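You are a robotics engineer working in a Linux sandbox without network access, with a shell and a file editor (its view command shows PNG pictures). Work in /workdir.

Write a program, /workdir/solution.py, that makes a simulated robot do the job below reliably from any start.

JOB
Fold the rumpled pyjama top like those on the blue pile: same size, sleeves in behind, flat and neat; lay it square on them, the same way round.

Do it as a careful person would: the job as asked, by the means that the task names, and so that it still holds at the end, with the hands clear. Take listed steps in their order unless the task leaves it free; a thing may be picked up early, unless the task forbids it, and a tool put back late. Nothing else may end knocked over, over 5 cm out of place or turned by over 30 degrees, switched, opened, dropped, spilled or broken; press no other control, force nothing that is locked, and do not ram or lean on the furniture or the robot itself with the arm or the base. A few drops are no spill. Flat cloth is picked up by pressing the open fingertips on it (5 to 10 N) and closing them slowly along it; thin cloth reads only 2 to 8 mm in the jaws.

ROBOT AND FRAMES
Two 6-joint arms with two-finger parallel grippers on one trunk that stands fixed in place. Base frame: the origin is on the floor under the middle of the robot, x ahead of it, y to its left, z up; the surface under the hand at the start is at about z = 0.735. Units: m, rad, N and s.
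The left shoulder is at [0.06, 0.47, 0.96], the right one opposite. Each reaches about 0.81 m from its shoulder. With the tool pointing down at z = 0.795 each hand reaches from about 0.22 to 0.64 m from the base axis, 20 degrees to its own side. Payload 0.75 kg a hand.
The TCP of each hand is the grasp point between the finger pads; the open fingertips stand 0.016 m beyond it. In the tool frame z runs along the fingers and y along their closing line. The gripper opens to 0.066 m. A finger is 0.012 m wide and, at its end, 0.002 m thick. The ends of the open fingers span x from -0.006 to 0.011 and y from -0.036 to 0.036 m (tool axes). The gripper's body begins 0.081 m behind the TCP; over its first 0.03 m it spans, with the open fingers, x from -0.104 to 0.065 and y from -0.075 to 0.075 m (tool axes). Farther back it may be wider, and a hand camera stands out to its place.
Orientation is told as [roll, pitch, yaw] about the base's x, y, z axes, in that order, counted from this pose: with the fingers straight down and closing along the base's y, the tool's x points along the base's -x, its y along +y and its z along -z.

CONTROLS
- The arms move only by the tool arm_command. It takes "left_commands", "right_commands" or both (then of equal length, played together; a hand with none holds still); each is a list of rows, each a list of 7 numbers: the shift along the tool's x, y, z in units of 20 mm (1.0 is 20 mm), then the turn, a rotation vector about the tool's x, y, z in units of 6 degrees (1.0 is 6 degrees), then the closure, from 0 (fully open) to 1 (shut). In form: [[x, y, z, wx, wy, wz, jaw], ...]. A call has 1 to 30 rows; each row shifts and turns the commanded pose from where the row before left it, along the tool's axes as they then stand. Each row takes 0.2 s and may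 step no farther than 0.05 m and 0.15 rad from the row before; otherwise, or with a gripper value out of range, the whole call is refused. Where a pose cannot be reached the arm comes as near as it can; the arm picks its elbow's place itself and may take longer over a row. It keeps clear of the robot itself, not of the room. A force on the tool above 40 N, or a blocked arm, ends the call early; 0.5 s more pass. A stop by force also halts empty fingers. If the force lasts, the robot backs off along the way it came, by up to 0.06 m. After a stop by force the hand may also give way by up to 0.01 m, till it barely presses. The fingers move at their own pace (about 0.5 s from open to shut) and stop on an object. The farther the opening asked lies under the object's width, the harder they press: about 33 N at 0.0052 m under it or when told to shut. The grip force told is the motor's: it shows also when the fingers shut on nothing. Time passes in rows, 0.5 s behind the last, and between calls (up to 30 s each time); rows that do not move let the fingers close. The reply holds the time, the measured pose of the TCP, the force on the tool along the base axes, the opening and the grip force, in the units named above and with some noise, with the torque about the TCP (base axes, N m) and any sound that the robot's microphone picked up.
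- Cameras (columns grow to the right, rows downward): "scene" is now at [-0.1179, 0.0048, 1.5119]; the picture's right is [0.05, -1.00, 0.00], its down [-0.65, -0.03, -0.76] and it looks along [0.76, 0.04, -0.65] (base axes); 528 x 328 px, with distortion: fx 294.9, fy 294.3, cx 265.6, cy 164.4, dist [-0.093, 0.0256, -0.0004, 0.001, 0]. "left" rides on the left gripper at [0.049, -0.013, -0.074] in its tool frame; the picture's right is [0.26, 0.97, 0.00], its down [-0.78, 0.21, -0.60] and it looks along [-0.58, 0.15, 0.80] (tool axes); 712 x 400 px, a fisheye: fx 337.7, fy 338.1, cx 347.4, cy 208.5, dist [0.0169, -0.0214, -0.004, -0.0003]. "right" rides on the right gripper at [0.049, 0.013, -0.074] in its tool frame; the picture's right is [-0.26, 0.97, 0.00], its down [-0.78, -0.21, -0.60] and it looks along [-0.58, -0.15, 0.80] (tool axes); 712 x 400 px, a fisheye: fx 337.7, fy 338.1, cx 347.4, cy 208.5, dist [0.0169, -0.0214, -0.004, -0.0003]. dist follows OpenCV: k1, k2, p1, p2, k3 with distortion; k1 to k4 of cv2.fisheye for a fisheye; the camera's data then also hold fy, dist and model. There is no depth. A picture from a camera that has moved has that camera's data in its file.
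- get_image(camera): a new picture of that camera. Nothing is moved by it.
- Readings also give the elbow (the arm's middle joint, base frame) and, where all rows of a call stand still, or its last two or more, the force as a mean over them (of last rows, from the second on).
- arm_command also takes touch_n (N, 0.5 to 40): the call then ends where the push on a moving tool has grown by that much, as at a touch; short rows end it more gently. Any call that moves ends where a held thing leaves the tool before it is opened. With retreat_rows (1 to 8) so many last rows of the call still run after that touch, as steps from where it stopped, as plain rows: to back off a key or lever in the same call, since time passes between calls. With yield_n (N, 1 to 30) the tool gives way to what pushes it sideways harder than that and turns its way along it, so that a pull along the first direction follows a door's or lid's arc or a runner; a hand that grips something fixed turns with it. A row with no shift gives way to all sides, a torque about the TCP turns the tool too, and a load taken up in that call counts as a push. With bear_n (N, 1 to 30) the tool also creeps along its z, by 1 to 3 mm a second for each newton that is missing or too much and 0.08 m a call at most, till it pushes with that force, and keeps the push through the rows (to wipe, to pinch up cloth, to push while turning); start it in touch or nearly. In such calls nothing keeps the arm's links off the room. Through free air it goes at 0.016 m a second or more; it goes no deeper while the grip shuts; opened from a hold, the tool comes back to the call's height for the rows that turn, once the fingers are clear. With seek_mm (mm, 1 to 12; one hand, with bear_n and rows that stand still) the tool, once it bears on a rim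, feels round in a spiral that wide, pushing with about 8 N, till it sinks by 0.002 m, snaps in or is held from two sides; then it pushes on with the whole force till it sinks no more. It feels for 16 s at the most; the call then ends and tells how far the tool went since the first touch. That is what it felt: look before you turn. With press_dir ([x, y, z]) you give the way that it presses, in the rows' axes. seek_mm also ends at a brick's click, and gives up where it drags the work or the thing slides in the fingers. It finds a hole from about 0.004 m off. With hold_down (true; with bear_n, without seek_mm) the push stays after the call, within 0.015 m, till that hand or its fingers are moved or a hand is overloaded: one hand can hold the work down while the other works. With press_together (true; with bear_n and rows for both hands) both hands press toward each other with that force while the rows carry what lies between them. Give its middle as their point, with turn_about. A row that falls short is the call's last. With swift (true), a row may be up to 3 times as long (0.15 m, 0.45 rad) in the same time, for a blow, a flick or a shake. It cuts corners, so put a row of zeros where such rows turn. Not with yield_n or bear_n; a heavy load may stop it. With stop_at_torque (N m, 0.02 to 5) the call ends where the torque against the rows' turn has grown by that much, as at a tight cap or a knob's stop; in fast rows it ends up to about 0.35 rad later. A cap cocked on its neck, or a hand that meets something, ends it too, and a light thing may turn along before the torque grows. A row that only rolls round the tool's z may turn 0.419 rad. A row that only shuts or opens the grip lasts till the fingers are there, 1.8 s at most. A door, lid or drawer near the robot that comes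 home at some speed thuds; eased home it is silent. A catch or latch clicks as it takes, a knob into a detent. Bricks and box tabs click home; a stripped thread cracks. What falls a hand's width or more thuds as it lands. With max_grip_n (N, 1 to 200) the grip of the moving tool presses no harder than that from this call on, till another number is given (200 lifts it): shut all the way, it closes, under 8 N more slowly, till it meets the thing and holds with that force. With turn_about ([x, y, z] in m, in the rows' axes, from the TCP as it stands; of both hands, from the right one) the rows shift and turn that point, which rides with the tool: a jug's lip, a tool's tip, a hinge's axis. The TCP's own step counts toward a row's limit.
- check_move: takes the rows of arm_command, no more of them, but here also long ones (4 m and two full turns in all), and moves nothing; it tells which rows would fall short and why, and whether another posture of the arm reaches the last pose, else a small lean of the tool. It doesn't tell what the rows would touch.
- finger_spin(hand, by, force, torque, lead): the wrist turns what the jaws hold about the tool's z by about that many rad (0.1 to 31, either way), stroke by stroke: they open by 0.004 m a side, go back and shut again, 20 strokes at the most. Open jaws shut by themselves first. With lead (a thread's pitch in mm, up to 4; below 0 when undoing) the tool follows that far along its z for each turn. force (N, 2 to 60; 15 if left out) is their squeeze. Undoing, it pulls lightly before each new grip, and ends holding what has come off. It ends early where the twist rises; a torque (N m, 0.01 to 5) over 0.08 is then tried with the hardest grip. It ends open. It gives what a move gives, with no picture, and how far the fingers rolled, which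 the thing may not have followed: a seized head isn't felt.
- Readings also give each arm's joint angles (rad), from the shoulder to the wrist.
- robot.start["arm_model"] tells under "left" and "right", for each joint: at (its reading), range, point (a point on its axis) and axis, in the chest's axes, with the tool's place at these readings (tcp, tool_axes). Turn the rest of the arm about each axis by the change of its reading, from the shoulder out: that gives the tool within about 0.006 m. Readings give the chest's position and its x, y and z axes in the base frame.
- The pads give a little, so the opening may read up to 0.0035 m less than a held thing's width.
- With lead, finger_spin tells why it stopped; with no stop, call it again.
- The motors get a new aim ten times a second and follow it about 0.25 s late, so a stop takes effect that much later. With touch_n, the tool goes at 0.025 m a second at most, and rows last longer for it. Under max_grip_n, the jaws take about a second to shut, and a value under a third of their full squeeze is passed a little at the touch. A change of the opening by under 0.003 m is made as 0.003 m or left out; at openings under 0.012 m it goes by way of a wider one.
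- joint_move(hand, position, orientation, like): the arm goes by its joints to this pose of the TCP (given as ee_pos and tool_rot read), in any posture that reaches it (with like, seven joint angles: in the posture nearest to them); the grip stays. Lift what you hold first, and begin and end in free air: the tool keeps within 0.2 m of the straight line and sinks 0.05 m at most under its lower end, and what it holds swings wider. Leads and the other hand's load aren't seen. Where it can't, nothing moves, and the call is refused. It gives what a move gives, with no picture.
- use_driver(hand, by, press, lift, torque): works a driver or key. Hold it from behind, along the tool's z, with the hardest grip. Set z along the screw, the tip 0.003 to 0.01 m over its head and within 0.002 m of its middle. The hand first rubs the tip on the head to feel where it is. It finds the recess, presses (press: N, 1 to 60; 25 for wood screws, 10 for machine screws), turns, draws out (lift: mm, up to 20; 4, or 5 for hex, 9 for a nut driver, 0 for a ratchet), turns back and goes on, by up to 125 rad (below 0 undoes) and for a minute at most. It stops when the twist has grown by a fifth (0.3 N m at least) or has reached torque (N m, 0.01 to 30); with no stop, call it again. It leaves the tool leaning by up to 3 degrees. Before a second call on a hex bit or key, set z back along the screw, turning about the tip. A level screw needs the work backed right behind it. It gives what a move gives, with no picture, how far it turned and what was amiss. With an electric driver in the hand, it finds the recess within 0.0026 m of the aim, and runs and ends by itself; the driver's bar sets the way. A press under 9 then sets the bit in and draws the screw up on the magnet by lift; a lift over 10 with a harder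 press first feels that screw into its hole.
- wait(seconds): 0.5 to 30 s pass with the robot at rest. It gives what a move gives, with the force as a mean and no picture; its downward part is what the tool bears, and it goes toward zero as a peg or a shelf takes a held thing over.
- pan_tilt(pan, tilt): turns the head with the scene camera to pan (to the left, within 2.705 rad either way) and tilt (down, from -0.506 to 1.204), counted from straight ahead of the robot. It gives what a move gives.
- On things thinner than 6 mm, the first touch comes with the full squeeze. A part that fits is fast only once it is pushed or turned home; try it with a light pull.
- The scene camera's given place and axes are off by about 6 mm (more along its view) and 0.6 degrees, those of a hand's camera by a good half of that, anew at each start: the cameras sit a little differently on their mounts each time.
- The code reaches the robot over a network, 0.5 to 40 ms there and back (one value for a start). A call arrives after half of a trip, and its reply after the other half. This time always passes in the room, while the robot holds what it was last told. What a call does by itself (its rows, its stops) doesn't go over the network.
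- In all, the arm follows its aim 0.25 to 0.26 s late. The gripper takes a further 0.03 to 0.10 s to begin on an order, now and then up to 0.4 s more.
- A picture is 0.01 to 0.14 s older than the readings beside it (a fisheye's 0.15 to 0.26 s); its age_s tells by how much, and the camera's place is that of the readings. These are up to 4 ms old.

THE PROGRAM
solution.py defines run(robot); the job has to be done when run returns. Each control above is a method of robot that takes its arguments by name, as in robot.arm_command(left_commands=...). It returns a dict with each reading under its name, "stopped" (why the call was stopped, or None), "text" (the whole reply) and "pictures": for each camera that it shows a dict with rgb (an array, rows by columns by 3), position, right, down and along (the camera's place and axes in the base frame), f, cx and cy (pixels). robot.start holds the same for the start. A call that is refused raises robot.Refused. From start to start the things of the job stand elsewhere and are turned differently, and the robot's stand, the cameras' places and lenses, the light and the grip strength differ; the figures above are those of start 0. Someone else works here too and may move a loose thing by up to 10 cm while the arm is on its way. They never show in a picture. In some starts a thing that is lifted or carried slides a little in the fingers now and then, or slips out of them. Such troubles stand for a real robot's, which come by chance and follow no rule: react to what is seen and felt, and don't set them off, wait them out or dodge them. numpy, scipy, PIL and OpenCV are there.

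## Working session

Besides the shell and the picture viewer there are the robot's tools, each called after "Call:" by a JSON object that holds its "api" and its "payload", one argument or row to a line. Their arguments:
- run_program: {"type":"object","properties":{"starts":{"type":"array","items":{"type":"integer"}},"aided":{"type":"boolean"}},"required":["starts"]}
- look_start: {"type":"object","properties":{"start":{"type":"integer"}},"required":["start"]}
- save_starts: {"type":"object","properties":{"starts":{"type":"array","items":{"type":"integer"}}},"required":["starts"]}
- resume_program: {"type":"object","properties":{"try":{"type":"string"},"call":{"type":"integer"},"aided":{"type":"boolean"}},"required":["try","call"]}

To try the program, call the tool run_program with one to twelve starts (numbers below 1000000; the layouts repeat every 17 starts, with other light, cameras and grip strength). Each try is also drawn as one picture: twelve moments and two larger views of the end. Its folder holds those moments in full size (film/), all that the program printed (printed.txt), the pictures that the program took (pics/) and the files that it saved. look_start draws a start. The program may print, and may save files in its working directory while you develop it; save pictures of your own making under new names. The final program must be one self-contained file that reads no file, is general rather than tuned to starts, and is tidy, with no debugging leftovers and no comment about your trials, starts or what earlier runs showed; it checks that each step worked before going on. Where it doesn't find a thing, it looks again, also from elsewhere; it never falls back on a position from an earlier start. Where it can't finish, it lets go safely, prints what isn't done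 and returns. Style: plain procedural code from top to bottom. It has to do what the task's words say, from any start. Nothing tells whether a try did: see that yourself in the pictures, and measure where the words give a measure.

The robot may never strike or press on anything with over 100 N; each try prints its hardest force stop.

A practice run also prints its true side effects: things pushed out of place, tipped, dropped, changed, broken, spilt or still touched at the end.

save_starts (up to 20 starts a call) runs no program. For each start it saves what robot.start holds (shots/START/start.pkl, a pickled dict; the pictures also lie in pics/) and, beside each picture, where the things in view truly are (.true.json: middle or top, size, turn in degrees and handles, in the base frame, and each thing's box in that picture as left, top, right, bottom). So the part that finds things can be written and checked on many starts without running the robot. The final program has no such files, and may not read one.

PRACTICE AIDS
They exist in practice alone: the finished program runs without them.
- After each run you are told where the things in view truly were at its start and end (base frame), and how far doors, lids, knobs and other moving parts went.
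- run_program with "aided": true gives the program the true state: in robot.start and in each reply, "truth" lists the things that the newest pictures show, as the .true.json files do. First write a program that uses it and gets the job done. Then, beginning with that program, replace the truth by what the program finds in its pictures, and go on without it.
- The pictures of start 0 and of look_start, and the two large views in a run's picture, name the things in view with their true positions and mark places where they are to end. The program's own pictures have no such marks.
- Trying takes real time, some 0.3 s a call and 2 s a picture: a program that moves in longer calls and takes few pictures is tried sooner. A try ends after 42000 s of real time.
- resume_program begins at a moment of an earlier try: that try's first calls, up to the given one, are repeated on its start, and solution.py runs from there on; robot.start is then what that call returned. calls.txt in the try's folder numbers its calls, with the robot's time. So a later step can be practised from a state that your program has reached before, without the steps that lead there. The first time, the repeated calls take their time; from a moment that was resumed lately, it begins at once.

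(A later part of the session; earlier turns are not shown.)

```bash
cd /workdir/dev; cat p3_air.py p4_pinch.py
```

```text
# ---------------------------------------------------------------- shaking out the heap

REACHING = tilted(1.25)


def hang_pose(hand, z):
    return np.array([0.4, 0.05 if hand == "left" else -0.1, z]), tilted(1.4)


def ready_pose(hand, z):
    return np.array([0.38, SIDE[hand] * 0.16, z]), tilted(1.1), 0.0


def grab(hand, spot, z):
    """Shut the fingers on loose cloth with their tips at this height and lift it a little; True if they hold it."""
    point = at(spot, z + FINGERTIP[2])
    angles = within_reach(hand, point + 0.05 * UP, tilted(0.0))[1]
    follow({hand: (point + 0.13 * UP, angles)}, {hand: (point + 0.03 * UP, angles)}, {hand: (point, angles)})
    set_jaws([hand], 0.35, 0.7, 1.0)
    rise([hand], 0.15)
    if not holding(hand):
        set_jaws([hand], 0.0)
    return holding(hand)


def pick_heap():
    """Take a shallow hold in the middle of whatever lies there; the hand that has it, or None."""
    for height in (0.027, 0.01, 0.001):
        view = survey(0.006 + height)
        if view is None:
            continue
        depth = ndimage.distance_transform_edt(view["mask"])
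        spot = MAP_XY[np.unravel_index(depth.argmax(), depth.shape)]
        hand = "left" if np.linalg.norm(spot - SHOULDER["left"][:2]) < 0.7 or spot[1] > 0 else "right"
        if grab(hand, spot, TABLE_Z + height):
            return hand
    return None


def before_pile(pic, points, margin):
    """Which points the camera sees with the pile behind them."""
    eye, pile = pic["position"], state["pile"]
    behind = eye[:2] + (points - eye)[..., :2] * (eye[2] - PILE_TOP) / np.maximum(eye[2] - points[..., 2:], 0.001)
    return beyond_folded_top(*box_coordinates(pile["centre"], pile["angle"], behind)) < margin


def lowest_in_scene(holder):
    """Roughly where the lower end of what hangs from the hand is; None if nothing shows."""
    turn_head(0.0, 0.52)
    pic = picture("scene")
    drop, aside = np.meshgrid(np.arange(0, 0.66, 0.002), np.arange(-0.14, 0.14, 0.002), indexing="ij")
    grid = measured(holder)[0] + np.dstack([np.zeros(drop.shape), aside, -drop])
    blue = ndimage.binary_closing(sample(pic, cloth_pixels(pic), grid) > 0.5, iterations=4)
    labels, _ = ndimage.label(blue & ~before_pile(pic, grid, 0.06))
    upper = labels[20:80]
    if not upper.any():
        return None
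    cloth = labels == np.bincount(upper[upper > 0]).argmax()
    last = np.flatnonzero(cloth.any(axis=1))[-1]
    return at(grid[last - 3:last + 1][cloth[last - 3:last + 1]].mean(axis=0), grid[last, 0, 2])


def lowest_from_hand(hand, tip, back, under, width, height):
    """Point the fingers at the tip, or so far under it; the camera's place, and the lowest cloth in a window there."""
    point = tip
    for _ in range(3):
        point = tip - under * UP - back * tool_axes(hand, *within_reach(hand, point, REACHING))[:, 2]
    follow({hand: (at(point, max(point[2], 0.86)), REACHING, 0.0)}, rest=1)
    pic = picture(hand)
    up, across = np.meshgrid(np.arange(-height, height, 0.001), np.arange(-width, width, 0.001), indexing="ij")
    grid = tip + up[..., None] * UP + across[..., None] * np.cross(UP, unit((tip - pic["position"]) * [1, 1, 0]))
    red, green, light = hues(pic)
    red, green = red - state["cast"][hand][0], green - state["cast"][hand][1]
    blue = ndimage.binary_opening((red > 0.42) & (green > 0.36 * red) & (light > 11), np.ones((5, 5)))
    labels, _ = ndimage.label((sample(pic, blue, grid) > 0.5) & ~before_pile(pic, grid, 0.13))
    cloth = (np.bincount(labels.ravel()) > 60)[labels] & (labels > 0)
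    if not cloth.any():
        return pic["position"], None
    first = np.argmax(cloth.any(axis=1))
    low = cloth & (up < up[first, 0] + 0.012)
    labels, _ = ndimage.label(low)
    end = grid[labels == labels[first].max()]
    return pic["position"], at(end.mean(axis=0), grid[first, 0, 2])


def find_lowest(holder):
    """The lowest tip of what hangs from the holder, as the free hand sees it from above, from below and from close by."""
    hand, tip = OTHER[holder], lowest_in_scene(holder)
    if tip is None or not holding(holder):
        return None
    for _ in range(4):
        upper, seen = lowest_from_hand(hand, tip, 0.13, -0.005, 0.13, 0.1)
        level, tip = tip[2], tip + 0.1 * UP if seen is None else seen
        if abs(tip[2] - level) < 0.025:
            break
    else:
        return None
    lower, seen = lowest_from_hand(hand, tip, 0.1, 0.06, 0.035, 0.055)
    if seen is not None:
        share = np.linalg.lstsq(np.column_stack([tip - upper, lower - seen]), lower - upper, rcond=None)[0][0]
        tip = upper + np.clip(share, 0.6, 1.55) * (tip - upper)
    seen = lowest_from_hand(hand, tip, 0.05, 0.01, 0.025, 0.03)[1]
    return tip if seen is None else seen


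def hands_apart():
    return np.linalg.norm(measured("left")[0] - measured("right")[0])


def take_lowest(holder):
    """With the free hand, take the lowest tip of what hangs from the holder; the length between them, or None."""
    hand = OTHER[holder]
    for depth, beyond in ((0.024, -0.006), (0.03, -0.02), (0.036, 0.006)):
        state["reading"] = state["robot"].wait(seconds=1.0)
        tip = find_lowest(holder)
        if tip is None:
            return None
        grip = tip + depth * UP + beyond * measured(hand)[1][:, 2]
        take_bearings([hand])
        follow({hand: (grip - (depth + 0.016) * UP, REACHING)}, {hand: (grip, REACHING)}, step=0.03)
        settle([hand])
        set_jaws([hand], 1.0)
        if holding(hand):
            return hands_apart()
        follow({hand: (grip - 0.05 * UP, REACHING, 0.0)}, {hand: ready_pose(hand, grip[2] - 0.03)})
    return None


def abreast(x, y, z, gap, tilt):
    """Both hands side by side, gap apart."""
    return {hand: (np.array([x, y + SIDE[hand] * gap / 2, z]), tilted(tilt)) for hand in HANDS}


def hand_over(giver, length):
    """Let go with one hand, so that the cloth swings down clear of the other and then hangs from it."""
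    taker = OTHER[giver]
    follow(abreast(0.43, 0.0, 1.3, 0.85 * length, 1.3))
    set_jaws([giver], 0.0)
    follow({giver: (place(giver) + [-0.04, SIDE[giver] * 0.08, 0.0], angles_of(giver))},
           {giver: ready_pose(giver, 1.08), taker: hang_pose(taker, 1.5)})
    return taker


def sleeve_hand():
    """Which hand has a sleeve, if the top hangs flat between that sleeve and the opposite corner of the hem."""
    turn_head(0.0, 0.52)
    pic = picture("scene")
    held = {hand: measured(hand)[0] for hand in HANDS}
    middle = (held["left"] + held["right"]) / 2
    drop, y = MAP_XY[..., 0] - 0.3, MAP_XY[..., 1]
    plane = np.dstack([np.full(y.shape, middle[0] + 0.02), y, middle[2] - drop])
    mask = ndimage.binary_fill_holes(sample(pic, cloth_pixels(pic), plane) > 0.5)
    fit = fit_top(largest(mask & (drop < 0.38) & (y < held["left"][1]) & (y > held["right"][1])))
    note('hanging', fit['score'], fit['nape'], np.degrees(fit['angle']))
    hand = "left" if fit["nape"][1] > middle[1] else "right"
    return hand if fit["score"] > 0.27 and abs(wrap(fit["angle"] - SIDE[hand] * 0.68)) < 0.36 else None


def let_go(hands=HANDS, back=0.0):
    """Open the hands, draw the fingers back along their length and rise."""
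    set_jaws(hands, 0.5)
    if back:
        follow({hand: (place(hand) - back * measured(hand)[1][:, 2], angles_of(hand)) for hand in hands}, step=0.025)
    rise(hands, 0.09 - back)


def lay_out(by_sleeve):
    """Draw the stretched top onto the table; if the right hand has a sleeve, aslant, so that the collar lies to the right."""
    right, left = state["lane"]
    corner, gap = np.array([max(state["edge"] - 0.04, CHEST_FRONT), right + 0.01]), hands_apart() + 0.012
    slant = np.arcsin(np.clip((left - 0.02 - corner[1]) / gap, 0.7, 0.86))
    if not by_sleeve:
        corner, gap, slant = corner + [0.02, 0.01], min(gap, left - right - 0.05, 0.41), 1.38
    ends = {"left": corner + gap * direction(slant), "right": corner}
    follow(*[{hand: (at(end + way * direction(slant - np.pi / 2), TABLE_Z + height), tilted(tilt)) for hand, end in ends.items()}
             for way, height, tilt in ((0.32, 0.35, 1.1), (0.05, 0.075, 0.35), (0.0, 0.045, 0.0))])
    let_go()


def put_down():
    """Lower whatever the hands hold onto the free part of the table and let go."""
    holders = [hand for hand in HANDS if holding(hand)]
    if holders:
        poses = abreast(state["edge"] + 0.17, np.mean(state["lane"]), TABLE_Z + 0.1,
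                        min(hands_apart(), 0.3) * (len(holders) - 1), 0.5)
        follow({hand: (at(pose[0], max(place(hand)[2], 1.1)), tilted(0.9)) if hand in holders else parked(hand)
                for hand, pose in poses.items()}, {hand: poses[hand] for hand in holders})
        set_jaws(holders, 0.0)
        rise(holders, 0.12)


def spread(holder, least_takes):
    """Hang the top from its lowest tips in turn till it is held by two far ends; True if it was then laid out."""
    follow({holder: hang_pose(holder, 1.4), OTHER[holder]: ready_pose(OTHER[holder], 1.12)})
    for takes in range(1, 5):
        length = take_lowest(holder)
        if length is None:
            break
        if length > 0.36 and takes >= least_takes:
            follow(abreast(0.5, -0.04, 1.22, min(length + 0.06, 0.495), 1.2), rest=2)
            if not all(holding(hand) for hand in HANDS):
                break
            lay_out(sleeve_hand() == "right")
            return True
        holder = hand_over(holder, length)
    put_down()
    return False


# ---------------------------------------------------------------- pinching cloth off the table

WIGGLE = 0.0012         # a row that only shuts the grip would wait for the fingers
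PRESS_DRIFT = 0.003     # the soft arm gives way outward when it presses
APART = 0.12            # the lean that makes room for two hands close together
TWO_LAYERS, BOTH_HALVES = 0.0022, 0.0048    # the least that these read in the jaws, pinched into a ridge


def tip_pose(hand, spot, height, yaw, lean):
    """The pose that puts the fingertips at this height over the spot, leaning more than asked if it has to."""
    tips, lean = at(spot, TABLE_Z + height), np.array(lean, float)
    point = tips + FINGERTIP[2] * UP
    while (unit(lean) @ direction(arm_heading(hand, tips)) > 0.65 and np.linalg.norm(lean) < 0.75 + 2 * height
           and posture(hand, point, *leaning(hand, tips, yaw, lean)[:2])[0] > WRIST_REACH):
        lean += 0.02 * unit(lean)
    angles = within_reach(hand, point, leaning(hand, tips, yaw, lean))[1]
    return tips - tool_axes(hand, tips, angles) @ FINGERTIP, angles


def plan_grip(hand, spot, closing, opening, leeway, facing=None, dip=0.0):
    """The most upright grip that closes along a heading, the fingertip on that side lower by the angle `dip`; or None."""
    point, radial = at(spot, TABLE_Z + 0.035), arm_heading(hand, spot)
    facing, least = (radial, 0.0) if facing is None else (facing, APART)
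    grips = []
    for miss in np.linspace(-leeway, leeway, 11):
        yaw, out = facing + wrap(2 * (closing + miss + np.pi / 2 - facing)) / 2, direction(closing + miss)
        for pitch in np.arange(least, 0.75, 0.02) if np.cos(yaw - radial) > 0 else -np.arange(least, 0.55, 0.02):
            lean = pitch * direction(yaw) - dip * out
            angles = leaning(hand, point, yaw, lean)
            if posture(hand, point, *angles[:2])[0] < WRIST_REACH - 0.008 and abs(angles[2]) < MOST_ROLL:
                grips.append({"spot": np.array(spot), "yaw": yaw, "lean": lean, "out": out, "dip": dip,
                              "opening": opening, "cost": pitch ** 2 + miss ** 2})
                break
    return min(grips, key=lambda grip: grip["cost"], default=None)


def plan_edge_grip(hand, inner, out, opening, leeway, facing=None, dip=0.0):
    """A grip with one fingertip on the inner spot and the other beyond the cloth's edge, toward the heading `out`."""
    grip = plan_grip(hand, inner + opening / 2 * direction(out), out, opening, leeway, facing, dip)
    return grip and dict(grip, spot=inner + opening / 2 * grip["out"], inner=inner)


def grip_pose(hand, grip, height, shift=0.0):
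    return tip_pose(hand, grip["spot"] + shift, height, grip["yaw"], grip["lean"])


def find_again(pic, view, spot, expected=(0.0, 0.0), span=35):
    """How far from its place in the view a picture shows the cloth around a spot (within span mm of the expected)."""
    wide = np.stack(np.meshgrid(*[np.arange(-85 - span, 86 + span) * 0.001] * 2, indexing="ij"), axis=-1)
    near = wide[span:-span, span:-span]
    points = np.dstack([spot + expected + near, np.full(near.shape[:2], view["z"])])
    blue = sample(pic, blueness(pic), points)
    usable = (sample(pic, lit_pixels(pic), points) > 0.9) & (points[..., 0] > state["edge"] + 0.01)
    usable &= lookup(ndimage.binary_dilation(view["hidden"], iterations=8), points[..., :2]) < 0.5
    seen = usable * ((blue > 0.6) * 1.0 - (blue < 0.25)) * np.exp(-(near ** 2).sum(axis=-1) / 0.08 ** 2)
    known = np.clip(lookup(depth_in(view["mask"]), spot + wide) / 0.004, -1, 1)
    shifts = wide[85:-85, 85:-85]
    score = cv2.matchTemplate(known.astype(np.float32), seen.astype(np.float32), cv2.TM_CCORR)
    score -= 300 * ((shifts / (0.001 * span)) ** 2).sum(axis=-1)
    best = np.unravel_index(score.argmax(), score.shape)
    return expected - shifts[best] if score[best] > 0.75 * np.abs(seen).sum() else None


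def hover(grips, view):
    """Bring the hands over their spots and correct these with the hands' own cameras; False if the cloth has moved."""
    follow({hand: (*grip_pose(hand, grip, 0.13), closure(grip["opening"])) for hand, grip in grips.items()},
           {hand: grip_pose(hand, grip, 0.045) for hand, grip in grips.items()}, rest=1)
    for hand, grip in grips.items():
        grip["offset"] = find_again(picture(hand), view, grip["spot"])
        if grip["offset"] is None:
            return False
        add_sighting(view["pic"], at(grip["spot"], view["z"]), at(grip["spot"] + grip["offset"], view["z"]))
        grip["spot"] = grip["spot"] + grip["offset"]
    take_bearings(grips)
    return True


def closing_pose(hand, grip, z, share):
    """The pose with this share of the opening left. To scoop, the inner fingertip stays and the outer one runs along the table."""
    scoop, half = grip.get("scoop", 0.0), grip["opening"] / 2
    dip = grip["dip"] + scoop * (1 - share)
    shift = -PRESS_DRIFT * direction(arm_heading(hand, grip["spot"])) - (scoop > 0) * (1 - share) * half * grip["out"]
    height = z - TABLE_Z - half * (grip["dip"] - share * dip)
    return tip_pose(hand, grip["spot"] + shift, height, grip["yaw"], grip["lean"] - (dip - grip["dip"]) * grip["out"])


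def press_and_close(grips, z):
    """Set the open fingertips down on cloth at height z, press and close them slowly."""
    follow(*[{hand: (*closing_pose(hand, grip, z + height, 1.0), closure(grip["opening"])) for hand, grip in grips.items()}
             for height in (0.028, -0.001)], step=0.016)
    steps = 9 if any("scoop" in grip for grip in grips.values()) else 6
    paths = {hand: [] for hand in grips}
    for row, share in enumerate([1.0] * 4 + [*np.linspace(1, 0.3 * 6 / steps, steps), 0.0]):
        for hand, grip in grips.items():
            point, angles = closing_pose(hand, grip, z - 0.001, share)
            paths[hand].append((point + WIGGLE * measured(hand)[1][:, 0] * (share < 1 and row % 2), angles, closure(share * grip["opening"])))
    down = unit(sum(-measured(hand)[1][2] for hand in grips))
    if not play(paths, bear_n=7.0, press_dir=[float(v) for v in down]):
        set_jaws(grips, 1.0)


def pinch(grips, view, wanted=TWO_LAYERS, needed=0.0006):
    """Pinch the cloth, once more where less than wanted is caught; let go and rise if it is still less than needed."""
    if None not in grips.values() and hover(grips, view):
        press_and_close(grips, view["z"])
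        lacking = {hand: grip for hand, grip in grips.items() if not holding(hand, wanted)}
        if lacking:
            follow({hand: (place(hand) + 0.003 * UP, angles_of(hand), closure(0.015)) for hand in lacking})
            press_and_close(lacking, view["z"])
        if all(holding(hand, needed) for hand in grips):
            for hand, grip in grips.items():
                grip["spot"] = (measured(hand)[0] + measured(hand)[1] @ FINGERTIP)[:2]
            return True
    let_go(grips)
    return False


def pick_sleeve():
    """With the right hand take a sleeve of the spread top, or else its far tip; True if the hand holds it.

    The hand is turned so that the collar will hang on the side away from the robot."""
    view = survey()
    if view is None:
        return False
    mask, fit = view["mask"], fit_top(view["mask"])
    tell(fit)
    sleeves = [(side, mask & (np.linalg.norm(in_top(fit, MAP_XY) - (side * 0.22, -0.11), axis=-1) < 0.08), fit["angle"] + side * 1.4)
               for side in (FAR, NEAR) if min(fit["shows"]["sleeve", side], fit["shows"]["shoulder", side]) > 0.6]
    for side, part, way in sleeves + [(FAR, mask, -0.35), (FAR, mask, -1.0)]:
        tip, inner = tip_of(part, direction(way))
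        out = heading(tip - inner)
        grip = plan_edge_grip("right", tip - 0.034 * direction(out), out, 0.044, 1.5, out - side * np.pi / 2 + 0.6)
        if grip and tip[0] > state["edge"] + (0.05 if tip[1] > state["lane"][0] + 0.06 else 0.2):
            note('sleeve', side, tip, np.degrees([out, grip['yaw']]), grip['lean'])
            if not pinch({"right": grip}, view, wanted=0.0006):
                return False
            rise(["right"], 0.15)
            return True
    return False


def wipe_off(ways, length):
    """Open the leading finger away from the held ends and draw the other over them, which lays them out; then rise."""
    def pose(hand, ahead, up, opening):
        point, angles = within_reach(hand, place(hand) + at(ahead * ways[hand], up), angles_of(hand))
        slope = abs(tool_axes(hand, point, angles)[2, 1])
        return point + slope * (opening - 0.02) / 2 * UP, angles, closure(opening)
    follow(*[{hand: pose(hand, *step) for hand in ways}
             for step in ((0.002, 0.0, 0.02), (0.004, 0.0, 0.022), (0.026, 0.002, 0.05), (length, 0.012, 0.05))], step=0.014)
    rise(ways, 0.08)
```

```bash
cd /workdir/dev; cat p5_fold.py p8_begin.py; cat xt.py xv.py xr.py; cat sub.py; cat ev.sh
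```

```text
# ---------------------------------------------------------------- folding

HEM_SHORT = 0.022       # of the nape, where the hem is laid
HEM_INSET, SHOULDER_INSET = 0.026, 0.042
RIDGE = 0.009           # a fold comes to lie so much farther in than it was pinched
SIDE_INSET = 0.022
STRIP_WIDTH = {"left": 0.174, "right": 0.181}     # at the hem, which is to lie hidden, and at the sleeves
OPENING = 0.05


def inside_corner(mask, start, end, aside, from_end, from_side):
    """The spot that lies so far within the cloth's outline toward the headings `end` and `aside`."""
    spot = start + (way_out(mask, start, aside) - from_side) * direction(aside)
    return spot + (way_out(mask, spot, end) - from_end) * direction(end)


def fold_line_grips(view, fit):
    """Grips at both ends of the far fold line; where the hem is not spread, its far corner serves for that end."""
    mask, across, closed = view["mask"], fit["angle"] + np.pi / 2, FAR in fit["folded"]
    grips = {"right": plan_grip("right", on_top(fit, (FOLD_LINE + RIDGE - 0.02 * closed, -SHOULDER_INSET)), across, OPENING, 1.5)}
    if closed or fit["shows"]["hem", FAR] > 0.6:
        spot = inside_corner(mask, on_top(fit, (0.05, 0.04 - LENGTH)), fit["angle"] + np.pi, across, HEM_INSET,
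                             0.011 if closed else BODY - FOLD_LINE - RIDGE / 2)
        grips["left"] = plan_grip("left", spot, across, OPENING, 1.5)
    else:
        tip, inner = tip_of(mask, direction(fit["angle"] + np.pi - 0.45), 0.05)
        grips["left"] = plan_edge_grip("left", tip + 0.032 * unit(inner - tip), heading(tip - inner), 0.042, 1.5)
    return grips


def crosswise_hold(grips):
    """A function for the poses that stretch a pinched line across the free part of the table."""
    gap = np.clip(np.linalg.norm(grips["left"]["spot"] - grips["right"]["spot"]) + 0.016, 0.36, 0.41)
    hem_y = max(min(state["lane"][1] - 0.036, 0.14), state["lane"][0] + 0.048 + gap)
    front, ys = max(state["edge"] - 0.017, CHEST_FRONT), {"left": hem_y, "right": hem_y - gap}
    course = heading(grips["left"]["spot"] - grips["right"]["spot"]) - np.pi / 2
    yaws = {hand: grip["yaw"] - course for hand, grip in grips.items()}

    def hold(way, height, pitch):
        return {hand: tip_pose(hand, (front + way, ys[hand]), height, yaws[hand], (pitch, 0.0)) for hand in HANDS}
    return hold


def turn_over(view, fit):
    """Lift the top by one fold line and draw it onto the table: it lies turned over, with that side folded onto it."""
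    grips = fold_line_grips(view, fit)
    if not pinch(grips, view):
        return False
    hold = crosswise_hold(grips)
    follow({hand: grip_pose(hand, grip, 0.1) for hand, grip in grips.items()}, hold(0.27, 0.46, 0.9), rest=2)
    if not all(holding(hand) for hand in HANDS):
        put_down()
        return True
    note_view()
    follow(hold(0.42, 0.37, 1.1), hold(0.33, 0.25, 0.9), hold(0.095, 0.045, 0.42), hold(0.045, 0.018, 0.3))
    let_go()
    return True


def fold_side(view, fit):
    """Fold the open side over the back, by its sleeve and its corner of the hem."""
    mask, out = view["mask"], fit["angle"] + np.pi / 2
    outward = direction(out)
    hem = inside_corner(mask, on_top(fit, (0.1, 0.03 - LENGTH)), fit["angle"] + np.pi, out, 0.02, 0.038)
    sleeve = on_top(fit, (0.18, -0.116))
    sleeve += (way_out(mask, sleeve, out) - 0.032) * outward
    grips = {"left": plan_edge_grip("left", hem, out, OPENING, 0.6), "right": plan_edge_grip("right", sleeve, out - 0.25, OPENING, 0.6)}
    radius = {hand: way_out(mask, spot, out + np.pi) - STRIP_WIDTH[hand] + 0.002 * SIDE[hand]
              for hand, spot in zip(HANDS, (hem, sleeve))}
    note('radius', radius)
    if not pinch(grips, view):
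        return False

    def over(share, rise, height, lean):
        return {hand: tip_pose(hand, grip["spot"] - share * (2 * radius[hand] + 0.02) * outward, rise * (radius[hand] + 0.025) + height,
                               grip["yaw"] - 2 * lean * wrap(heading(grip["out"]) - out), (1 - lean) * grip["lean"] + 0.5 * lean * outward)
                for hand, grip in grips.items()}
    follow(over(0.05, 0.45, 0.035, 0.0), over(0.45, 0.7, 0.03, 0.4), over(0.8, 0.3, 0.025, 0.9), over(1.0, 0.0, 0.02, 1.0), step=0.025)
    settle(HANDS)
    note_view(HANDS)
    let_go(back=0.05)
    return True


def fold_hem_over(view, fit):
    """Lift the hem by its corners, which draws the collar within reach, and lay it on the shoulders."""
    mask, along, end = view["mask"], direction(fit["angle"]), fit["angle"] + np.pi
    middle, grips, depths = on_top(fit, (0.0, 0.04 - LENGTH)), {}, {"left": 0.038, "right": 0.029}
    for hand, slant, from_side in (("left", 0.0, SIDE_INSET), ("right", 0.78, 0.036)):
        inner = inside_corner(mask, middle, end, end - SIDE[hand] * np.pi / 2, depths[hand], from_side)
        grips[hand] = plan_edge_grip(hand, inner, end + slant, OPENING, 0.5, dip=0.1)
    if not pinch(grips, view):
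        return False

    def hold(spots, way, height, share):
        poses, lean = {}, {"left": 0.25, "right": 0.65 - 0.3 * share}       # the lean keeps the hands apart
        for hand, grip in grips.items():
            spot = spots[hand] + way * along
            yaw = grip["yaw"] - 2 * share * wrap(heading(grip["out"]) - end)
            poses[hand] = tip_pose(hand, spot, height, yaw, (1 - share) * grip["lean"] + share * lean[hand] * direction(arm_heading(hand, spot)))
        return poses
    starts = {hand: grip["inner"] + grip["offset"] for hand, grip in grips.items()}
    follow(hold(starts, -0.02, 0.1, 0.2), hold(starts, -0.06, 0.215, 0.4), hold(starts, 0.07, 0.14, 0.6), step=0.035, rest=1)
    drawn = find_again(dict(view["pic"], rgb=picture("scene")["rgb"]), view, fit["nape"] - 0.02 * along, -0.145 * along, 70)
    if drawn is None:
        drawn = -0.145 * along
    hem_middle = in_top(fit, middle + (way_out(mask, middle, end - np.pi / 2) - way_out(mask, middle, end + np.pi / 2)) / 2 * direction(end - np.pi / 2))[0]
    offset = np.mean([grip["offset"] for grip in grips.values()], axis=0)
    goals = {hand: on_top(fit, (in_top(fit, grip["inner"])[0] - hem_middle + 0.006 * SIDE[hand], -HEM_SHORT - depths[hand])) + drawn + offset
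             for hand, grip in grips.items()}
    note('drawn', drawn, goals)
    take_bearings(HANDS)
    follow(hold(goals, -0.03, 0.09, 0.9), hold(goals, 0.003, 0.05, 1.0), hold(goals, 0.003, 0.027, 1.0), step=0.03)
    settle(HANDS)
    note_view(HANDS)
    wipe_off({"left": along, "right": direction(fit["angle"] - 0.5)}, 0.066)
    return True


# ---------------------------------------------------------------- the job

def begin(robot):
    state.clear()
    state.update(robot=robot, reading=robot.start, cast={}, aim={}, jaw={hand: 0.0 for hand in HANDS},
                 ways={hand: np.zeros(2) for hand in HANDS}, mount=np.zeros(6), sightings=[], pile=None, home=None, stacked=False)
    for hand in HANDS:
        aim_as_measured(hand)
    for camera, pic in robot.start["pictures"].items():
        learn_table_colour(dict(pic, camera=camera))


def widths_along(view, fit):
    spots = on_top(fit, [(0.0, -way) for way in (0.05, 0.13, 0.21, 0.3, 0.39)])
    return np.array([sum(way_out(view["mask"], spot, fit["angle"] + side * np.pi / 2) for side in (NEAR, FAR)) for spot in spots])


def is_neat_strip(view, fit):
    widths = widths_along(view, fit)
    note('widths', widths)
    return fit["score"] > 0.66 and widths[:3].min() > 0.16 and widths.min() > 0.145 and widths.max() < 0.191


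def fold():
    """Turn the spread top till it lies face down with one side folded in, fold in the other side and then the hem.

    Returns the heading of its collar, or None."""
    folded = ()
    for _ in range(11):
        view = survey()
        if view is None:
            return None
        fit = fit_top(view["mask"], folded, COLLAR_RIGHT + 0.4 * (not folded))
        tell(fit)
        shows = fit["shows"]
        if FAR in folded:
            if is_neat_strip(view, fit):
                if fold_hem_over(view, fit):
                    return fit["angle"]
                continue
            if fit["score"] < 0.35:
                return None
        elif shows["shoulder", FAR] < 0.5 or shows.pop(("sleeve", FAR)) < (0.25 if fit["score"] > 0.6 else 0.55):
            return None
        elif folded and fit["score"] > 0.72 and fit["scale"][1] > 0.955 and min(shows.values()) > 0.55 and not face_up(view, fit):
            folded = (NEAR, FAR) if fold_side(view, fit) else folded
            continue
        folded = (NEAR,) if turn_over(view, fit) else folded
    return None


def stack(angle):
    """Bring the folded top and the pile side by side, where both hands reach them, and lay the one on the other."""
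    for _ in range(8):
        view = survey(0.014)
        if view is None:
            return False
        packet = find_packet(view["mask"], angle)
        if packet["fill"] < 0.88 or (np.abs(packet["size"] - [0.224, 0.18]) > 0.02).any():
            return False
        angle = packet["angle"]
        beside = {"centre": np.array([state["edge"] + 0.18, -0.135]), "angle": np.pi + 0.05}
        close = {"centre": np.array([state["edge"] + 0.145, 0.11]), "angle": 0.0}
        if out_of_place(packet, beside, 0.035, 0.25):
            if slide("right", packet, TABLE_Z + 0.01, beside):
                angle = beside["angle"]
        elif out_of_place(state["pile"], close, 0.035, 0.25):
            slide_pile(close)
        else:
            state["print"] = print_centre(view["pic"], state["pile"], PILE_TOP)
            state["bare"] = outline_of(view["pic"], state["pile"], PILE_TOP)
            grips = state["print"] is not None and lift_packet(view, packet)
            if grips:
                state["stacked"] = lay_on_pile(packet, grips)
                return state["stacked"]
    return False


def run(robot):
    begin(robot)
    done = spread_out = False
    for attempt in range(V['attempts']):
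        if state["stacked"] and not take_off_pile():
            break
        if state["home"]:
            return_pile()
        if spread_out and pick_sleeve():
            spread_out = spread("right", 1)
        else:
            holder = pick_heap()
            spread_out = holder is not None and spread(holder, 2)
        angle = fold() if spread_out else None
        if angle is not None:
            spread_out, done = False, stack(angle) and lies_square()
        if done or state['reading']['t'] > V['time']:
            break
    back = return_pile()
    if not done:
        print("Not done: the top does not lie neatly folded on the pile.")
    if not back:
        print("Not done: the pile is not seen back in its place.")


TRACE = ['pick_heap', 'lowest_from_hand', 'find_lowest', 'take_lowest', 'sleeve_hand', 'spread', 'pick_sleeve', 'lift_packet', 'find_again', 'pinch', 'find_packet', 'turn_over', 'fold_side', 'fold_hem_over', 'lay_on_pile', 'slide', 'return_pile']
def note_view(hands=()):
    picture('scene')
    for h in hands: picture(h)
def tell(fit):
    note('fit', f"{fit['score']:.2f}", fit['nape'], round(np.degrees(fit['angle'])), fit['scale'], ' '.join(f'{k[0][:3]}{k[1]}:{v:.1f}' for k, v in sorted(fit['shows'].items())), 'lane', np.array(state['lane']), 'mount', state['mount'])
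import os as _os
def ticket(variants):
    for k in range(100):
        try:
            _os.mkdir(f'/tmp/tickets/{k}'); break
        except FileExistsError: pass
        except Exception as e:
            print('ticket', e); k = 0; break
    print('variant', k, variants[k % len(variants)])
    return variants[k % len(variants)]
def inspect():
    c = state['pile']['centre']
    p = at(c - 0.13 * direction(arm_heading('left', c)), 0.99)
    follow({'left': (p, tilted(0.0), 0.0)}, rest=1); picture('left')
    park()
V = dict(attempts=8, time=330)


def resume(robot, src=None, jaws=(0.0, 0.0)):
    state.clear()
    try:
        state.update(_pickle.load(open(f'/workdir/runs/{src}/state.pkl', 'rb')))
    except Exception as e:
        print('no state', e)
        state.update(cast={}, edge=0.25)
    state.update(robot=robot, reading=robot.start, aim={}, ways={h: np.zeros(2) for h in HANDS}, jaw=dict(zip(HANDS, jaws)))
    state.setdefault('home', None); state.setdefault('stacked', False)
    state.pop('head', None)
    for hand in HANDS:
        aim_as_measured(hand)
    if not state['cast']:
        for c in ('scene',) + HANDS: learn_table_colour(picture(c))
def corners():
    table_picture()
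    return np.array(state['truth']['own_corners'])[:, :2]
def away(hands=HANDS):
    follow({h: (place(h) + 0.1 * UP, angles_of(h)) for h in hands}, {h: (np.array([0.36, SIDE[h] * 0.36, 1.02]), tilted(0.2), 0.0) for h in hands})
def carry(goals, height):
    """fingertips to the spots at that height, keeping the tool's yaw"""
    leg = {}
    for h, spot in goals.items():
        closing = heading(tool_axes(h, *state['aim'][h])[:, 1])
        ang = pinch_angles(h, spot, closing, angles_of(h)[2])
        if ang is None: ang = angles_of(h)
        leg[h] = (over(h, spot, ang, height), ang)
    return leg
def sub(f, *pairs):
    f = '/workdir/dev/' + f; s = open(f).read()
    for a, b in pairs:
        assert s.count(a) == 1, (f, s.count(a), a)
        s = s.replace(a, b)
    open(f, 'w').write(s)
def cut(f, a, b, new=''):
    f = '/workdir/dev/' + f; s = open(f).read(); i = s.index(a); j = s.index(b, i) if b else len(s)
    open(f, 'w').write(s[:i] + new + s[j:])
#!/bin/bash
# ev.sh RUN [START...] : events only
r=$(printf %03d $1); shift; ds="$@"; [ -z "$ds" ] && ds=$(ls -d /workdir/runs/${r}_start* | sed 's/.*start//')
for s in $ds; do echo "== $s"; grep -E "< (take_lowest|sleeve_hand|spread|pinch|find_packet|turn_over|fold_|lay_on|slide|return_pile)| fit |ready|over |pick_sl| sleeve |lift_pa|widths|square|hanging|!!|Trace|Error|bare|drawn" /workdir/runs/${r}_start$s/log.txt | sed -E 's/^ *([0-9]+)\.[0-9] +[0-9]+/\1/; s/< (\w+) .*-> /\1=/; s/ lane.*//; s/ (hem|nec|sho|sid|sle)-?1:1.0//g; s/#[0-9]+ [0-9]+ .*!!/!!/; s/\[ */[/g; s/  */ /g; s/True/T/g; s/False/F/g; s/np.float64//g; s/take_lowest/tl/; s/\{left.*//' | grep -v -E "pinch=T|(turn_over|fold_side|fold_hem_over|slide|lay_on_pile|spread)=T|sleeve_hand" | cut -c1-${W:-130} | tr '\n' '|'; echo; done
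```

```bash
cd /workdir/dev; cat p6_pile.py
```

```text
# ---------------------------------------------------------------- onto the pile

SCOOP_DEPTH = 0.063     # how much of the open end the fingers gather
PRINT_BACK = 0.05       # from the middle of a folded top to its print


def find_packet(mask, near_angle):
    """The rectangle around the folded top: its middle, its heading, its size and how well the top fills it."""
    cloth = MAP_XY[mask]
    boxes = []
    for angle in near_angle + np.radians(np.arange(-40, 41)):
        ends = np.percentile(np.stack(box_coordinates(0.0, angle, cloth)), [1, 99], axis=1)
        size = (ends[1] - ends[0]) / 0.98
        middle = ends.mean(axis=0) @ np.stack([direction(angle), direction(angle + np.pi / 2)])
        boxes.append({"centre": middle, "angle": angle, "size": size, "fill": len(cloth) * CELL ** 2 / size.prod()})
    return max(boxes, key=lambda box: box["fill"])


def print_centre(pic, box, z):
    """The middle of the pale print on a folded top that lies at height z; None if it doesn't show."""
    near = box["centre"] - PRINT_BACK * direction(box["angle"])
    grid = np.stack(np.meshgrid(*[np.arange(-100, 101) * 0.001] * 2, indexing="ij"), axis=-1)
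    points = np.dstack([near + grid, np.full(grid.shape[:2], z)])
    blue, light = sample(pic, blueness(pic), points), sample(pic, hues(pic)[2], points)
    if (blue > 0.7).mean() < 0.2:
        return None
    pale = (blue < 0.6) & (light > 1.15 * np.median(light[blue > 0.7]))
    labels, _ = ndimage.label(pale)
    pale &= ~np.isin(labels, np.hstack([labels[0], labels[-1], labels[:, 0], labels[:, -1]]))
    if pale.sum() < 700:
        return None
    corners = cv2.minAreaRect(np.argwhere(largest(ndimage.binary_closing(pale, iterations=4))).astype(np.float32))
    return near + (np.array(corners[0]) - 100) * 0.001


def still_there(box, z):
    """Whether a folded top still lies where it was seen, as far as the arm leaves it in view."""
    pic = picture("scene")
    along, across = box_coordinates(box["centre"], box["angle"])
    rim = (np.abs(beyond_folded_top(along, across) + 0.027) < 0.007) & (np.hypot(along + PRINT_BACK, across) > 0.065)
    rim &= sample(pic, lit_pixels(pic), map_points(z)) > 0.9
    bare = sample(pic, blueness(pic), map_points(z))[rim] < 0.25
    note('bare', bare.sum(), len(bare))
    return bare.sum() <= 0.12 * len(bare)


def out_of_place(box, goal, distance, angle):
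    return np.linalg.norm(box["centre"] - goal["centre"]) > distance or abs(wrap(box["angle"] - goal["angle"])) > angle


def slide(hand, box, top, goal):
    """Press the open fingertips on the middle of a flat thing and move it over the table; False if it has gone."""
    spot, turn = box["centre"], wrap(goal["angle"] - box["angle"])
    way = goal["centre"] - spot + 0.016 * unit(goal["centre"] - spot)       # the hand and the thing lag behind
    turn += 0.1 * np.tanh(turn / 0.1)
    yaw = (arm_heading(hand, spot) + arm_heading(hand, spot + way) - turn) / 2

    def pose(share, height):
        return (*tip_pose(hand, spot + share * way, top - TABLE_Z + height, yaw + share * turn, (0.0, 0.0)), 0.0)
    follow({hand: pose(0.0, 0.1)}, {hand: pose(0.0, 0.012)})
    found = still_there(box, top)
    if found:
        count = int(max(np.linalg.norm(way) / 0.02, abs(turn) / 0.09)) + 1
        shares = np.append(np.zeros(5), np.linspace(0, 1, min(count + 1, 25)))
        play({hand: [pose(share, 0.012) for share in shares]}, bear_n=14.0)
    rise([hand], 0.11)
    return found


def slide_pile(goal):
    moved = slide("left", state["pile"], pile_top(), goal)
    if moved:
        state["home"] = state["home"] or state["pile"]
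        state["pile"] = goal
    return moved


def return_pile():
    """Slide the pile back to where it stood; True if it is seen there."""
    for _ in range(4):
        park()
        seen = locate_pile(table_picture())
        if not state["home"] or not out_of_place(state["pile"], state["home"], 0.03, 0.3):
            state["home"] = None
            return seen
        slide_pile(state["home"])
    park()
    return False


def lift_packet(view, packet):
    """Scoop up both corners of the folded top's open end and lift it clear; the grips, or None."""
    end, grips = packet["angle"], {}
    for hand in HANDS:
        aside = end - SIDE[hand] * np.pi / 2
        inner = packet["centre"] + (packet["size"][0] / 2 - SCOOP_DEPTH) * direction(end)
        inner += (way_out(view["mask"], inner, aside) - SIDE_INSET) * direction(aside)
        grip = plan_edge_grip(hand, inner, end, FULL_OPENING, 0.3, SIDE[hand] * np.pi / 2, dip=0.2)
        grips[hand] = grip and dict(grip, scoop=0.25)
    if not pinch(grips, view, BOTH_HALVES, BOTH_HALVES):
        return None
    note_view(HANDS)
    way_back = [{hand: state["aim"][hand] for hand in HANDS}]
    for way, height in ((0.015, 0.07), (0.06, packet["size"][0] - SCOOP_DEPTH + 0.07)):
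        way_back.insert(0, {hand: grip_pose(hand, grip, height, -way * direction(end)) for hand, grip in grips.items()})
        follow(way_back[0], step=0.035)
        if not all(holding(hand, BOTH_HALVES) for hand in HANDS) or height < 0.1 and not still_there(state["pile"], PILE_TOP):
            follow(*way_back[1:], step=0.03)
            wipe_off({hand: direction(end) for hand in HANDS}, 0.066)
            return None
    return grips


def lay_on_pile(packet, grips):
    """Lower the hanging packet's fold onto the pile's and draw the rest over it, front up; again if it lies askew."""
    pile, hanging = state["pile"], packet["size"][0] - SCOOP_DEPTH
    pivot = pile["centre"] + (SEEN_SIZE[0] / 2 - 0.005 - SCOOP_DEPTH) * direction(pile["angle"])

    def over_pile(angle, way, height):
        poses = {}
        for hand, grip in grips.items():
            across = box_coordinates(packet["centre"], packet["angle"], grip["inner"])[1] - 0.003 * SIDE[hand]
            spot = pivot + grip["offset"] + way * direction(angle) - across * direction(angle + np.pi / 2)
            poses[hand] = tip_pose(hand, spot, PILE_TOP - TABLE_Z + height, grip["yaw"] + wrap(angle - packet["angle"] - np.pi),
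                                   0.03 * direction(arm_heading(hand, spot)) + APART * direction(angle - SIDE[hand] * np.pi / 2))
        return poses
    angle, arc = pile["angle"], [(0.005 - hanging, hanging + 0.005), (-0.13, 0.145), (-0.035, 0.05)]
    for attempt in range(3):
        follow(*[over_pile(angle, *step) for step in arc[::-1] if attempt],
               over_pile(angle, 0.01 - hanging, hanging + 0.05), step=0.03, rest=2)
        if not all(holding(hand) for hand in HANDS):
            put_down()
            return False
        settle(HANDS)
        note_view()
        follow(*[over_pile(angle, *step) for step in arc], over_pile(angle, -0.006, 0.022), step=0.025)
        settle(HANDS)
        over = np.maximum(outline_of(picture("scene"), pile, PILE_TOP + 0.02) - state["bare"], 0)
        askew = over[1, 4:].mean() - over[3, :3].mean()
        note('over', askew, str(np.round(over * 1000).astype(int).tolist()))
        if abs(askew) < 0.01:
            break
        angle += np.clip(askew / 0.2, -0.15, 0.15)
    wipe_off({hand: direction(angle) for hand in HANDS}, 0.085)
    return True


def lies_square():
    """Whether the top on the pile shows its print over the pile's own, and nothing of it sticks out."""
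    park()
    pic, pile = table_picture(), state["pile"]
    spot = print_centre(pic, pile, pile_top())
    over = outline_of(pic, pile, pile_top()) - state["bare"]
    stray = cloth_map(pic, pile_top())[0] & ~pile_shadow(pic, pile, pile_top(), 0.018)
    stray = ndimage.binary_opening(stray, np.ones((3, 3))).sum() * CELL ** 2
    note('square', spot is not None and np.array(box_coordinates(state["print"], pile["angle"], spot)), stray, str(np.round(over * 1000).astype(int).tolist()))
    inspect()
    if spot is None or (np.abs(box_coordinates(state["print"], pile["angle"], spot)) > [0.022, 0.035]).any():
        return False
    return stray < 0.0003 and over.max() < 0.022 and (over[1] + over[3, ::-1]).max() < 0.028


def take_off_pile():
    """Lift a badly laid top off the pile and put it down beside it."""
    hand = "right" if state["home"] else "left"
    for height in (0.007, 0.001):
        if grab(hand, state["pile"]["centre"], PILE_TOP + height):
            follow({hand: (at(place(hand), 1.25), tilted(1.0))})
            put_down()
            state["stacked"] = False
            return True
    return False
```

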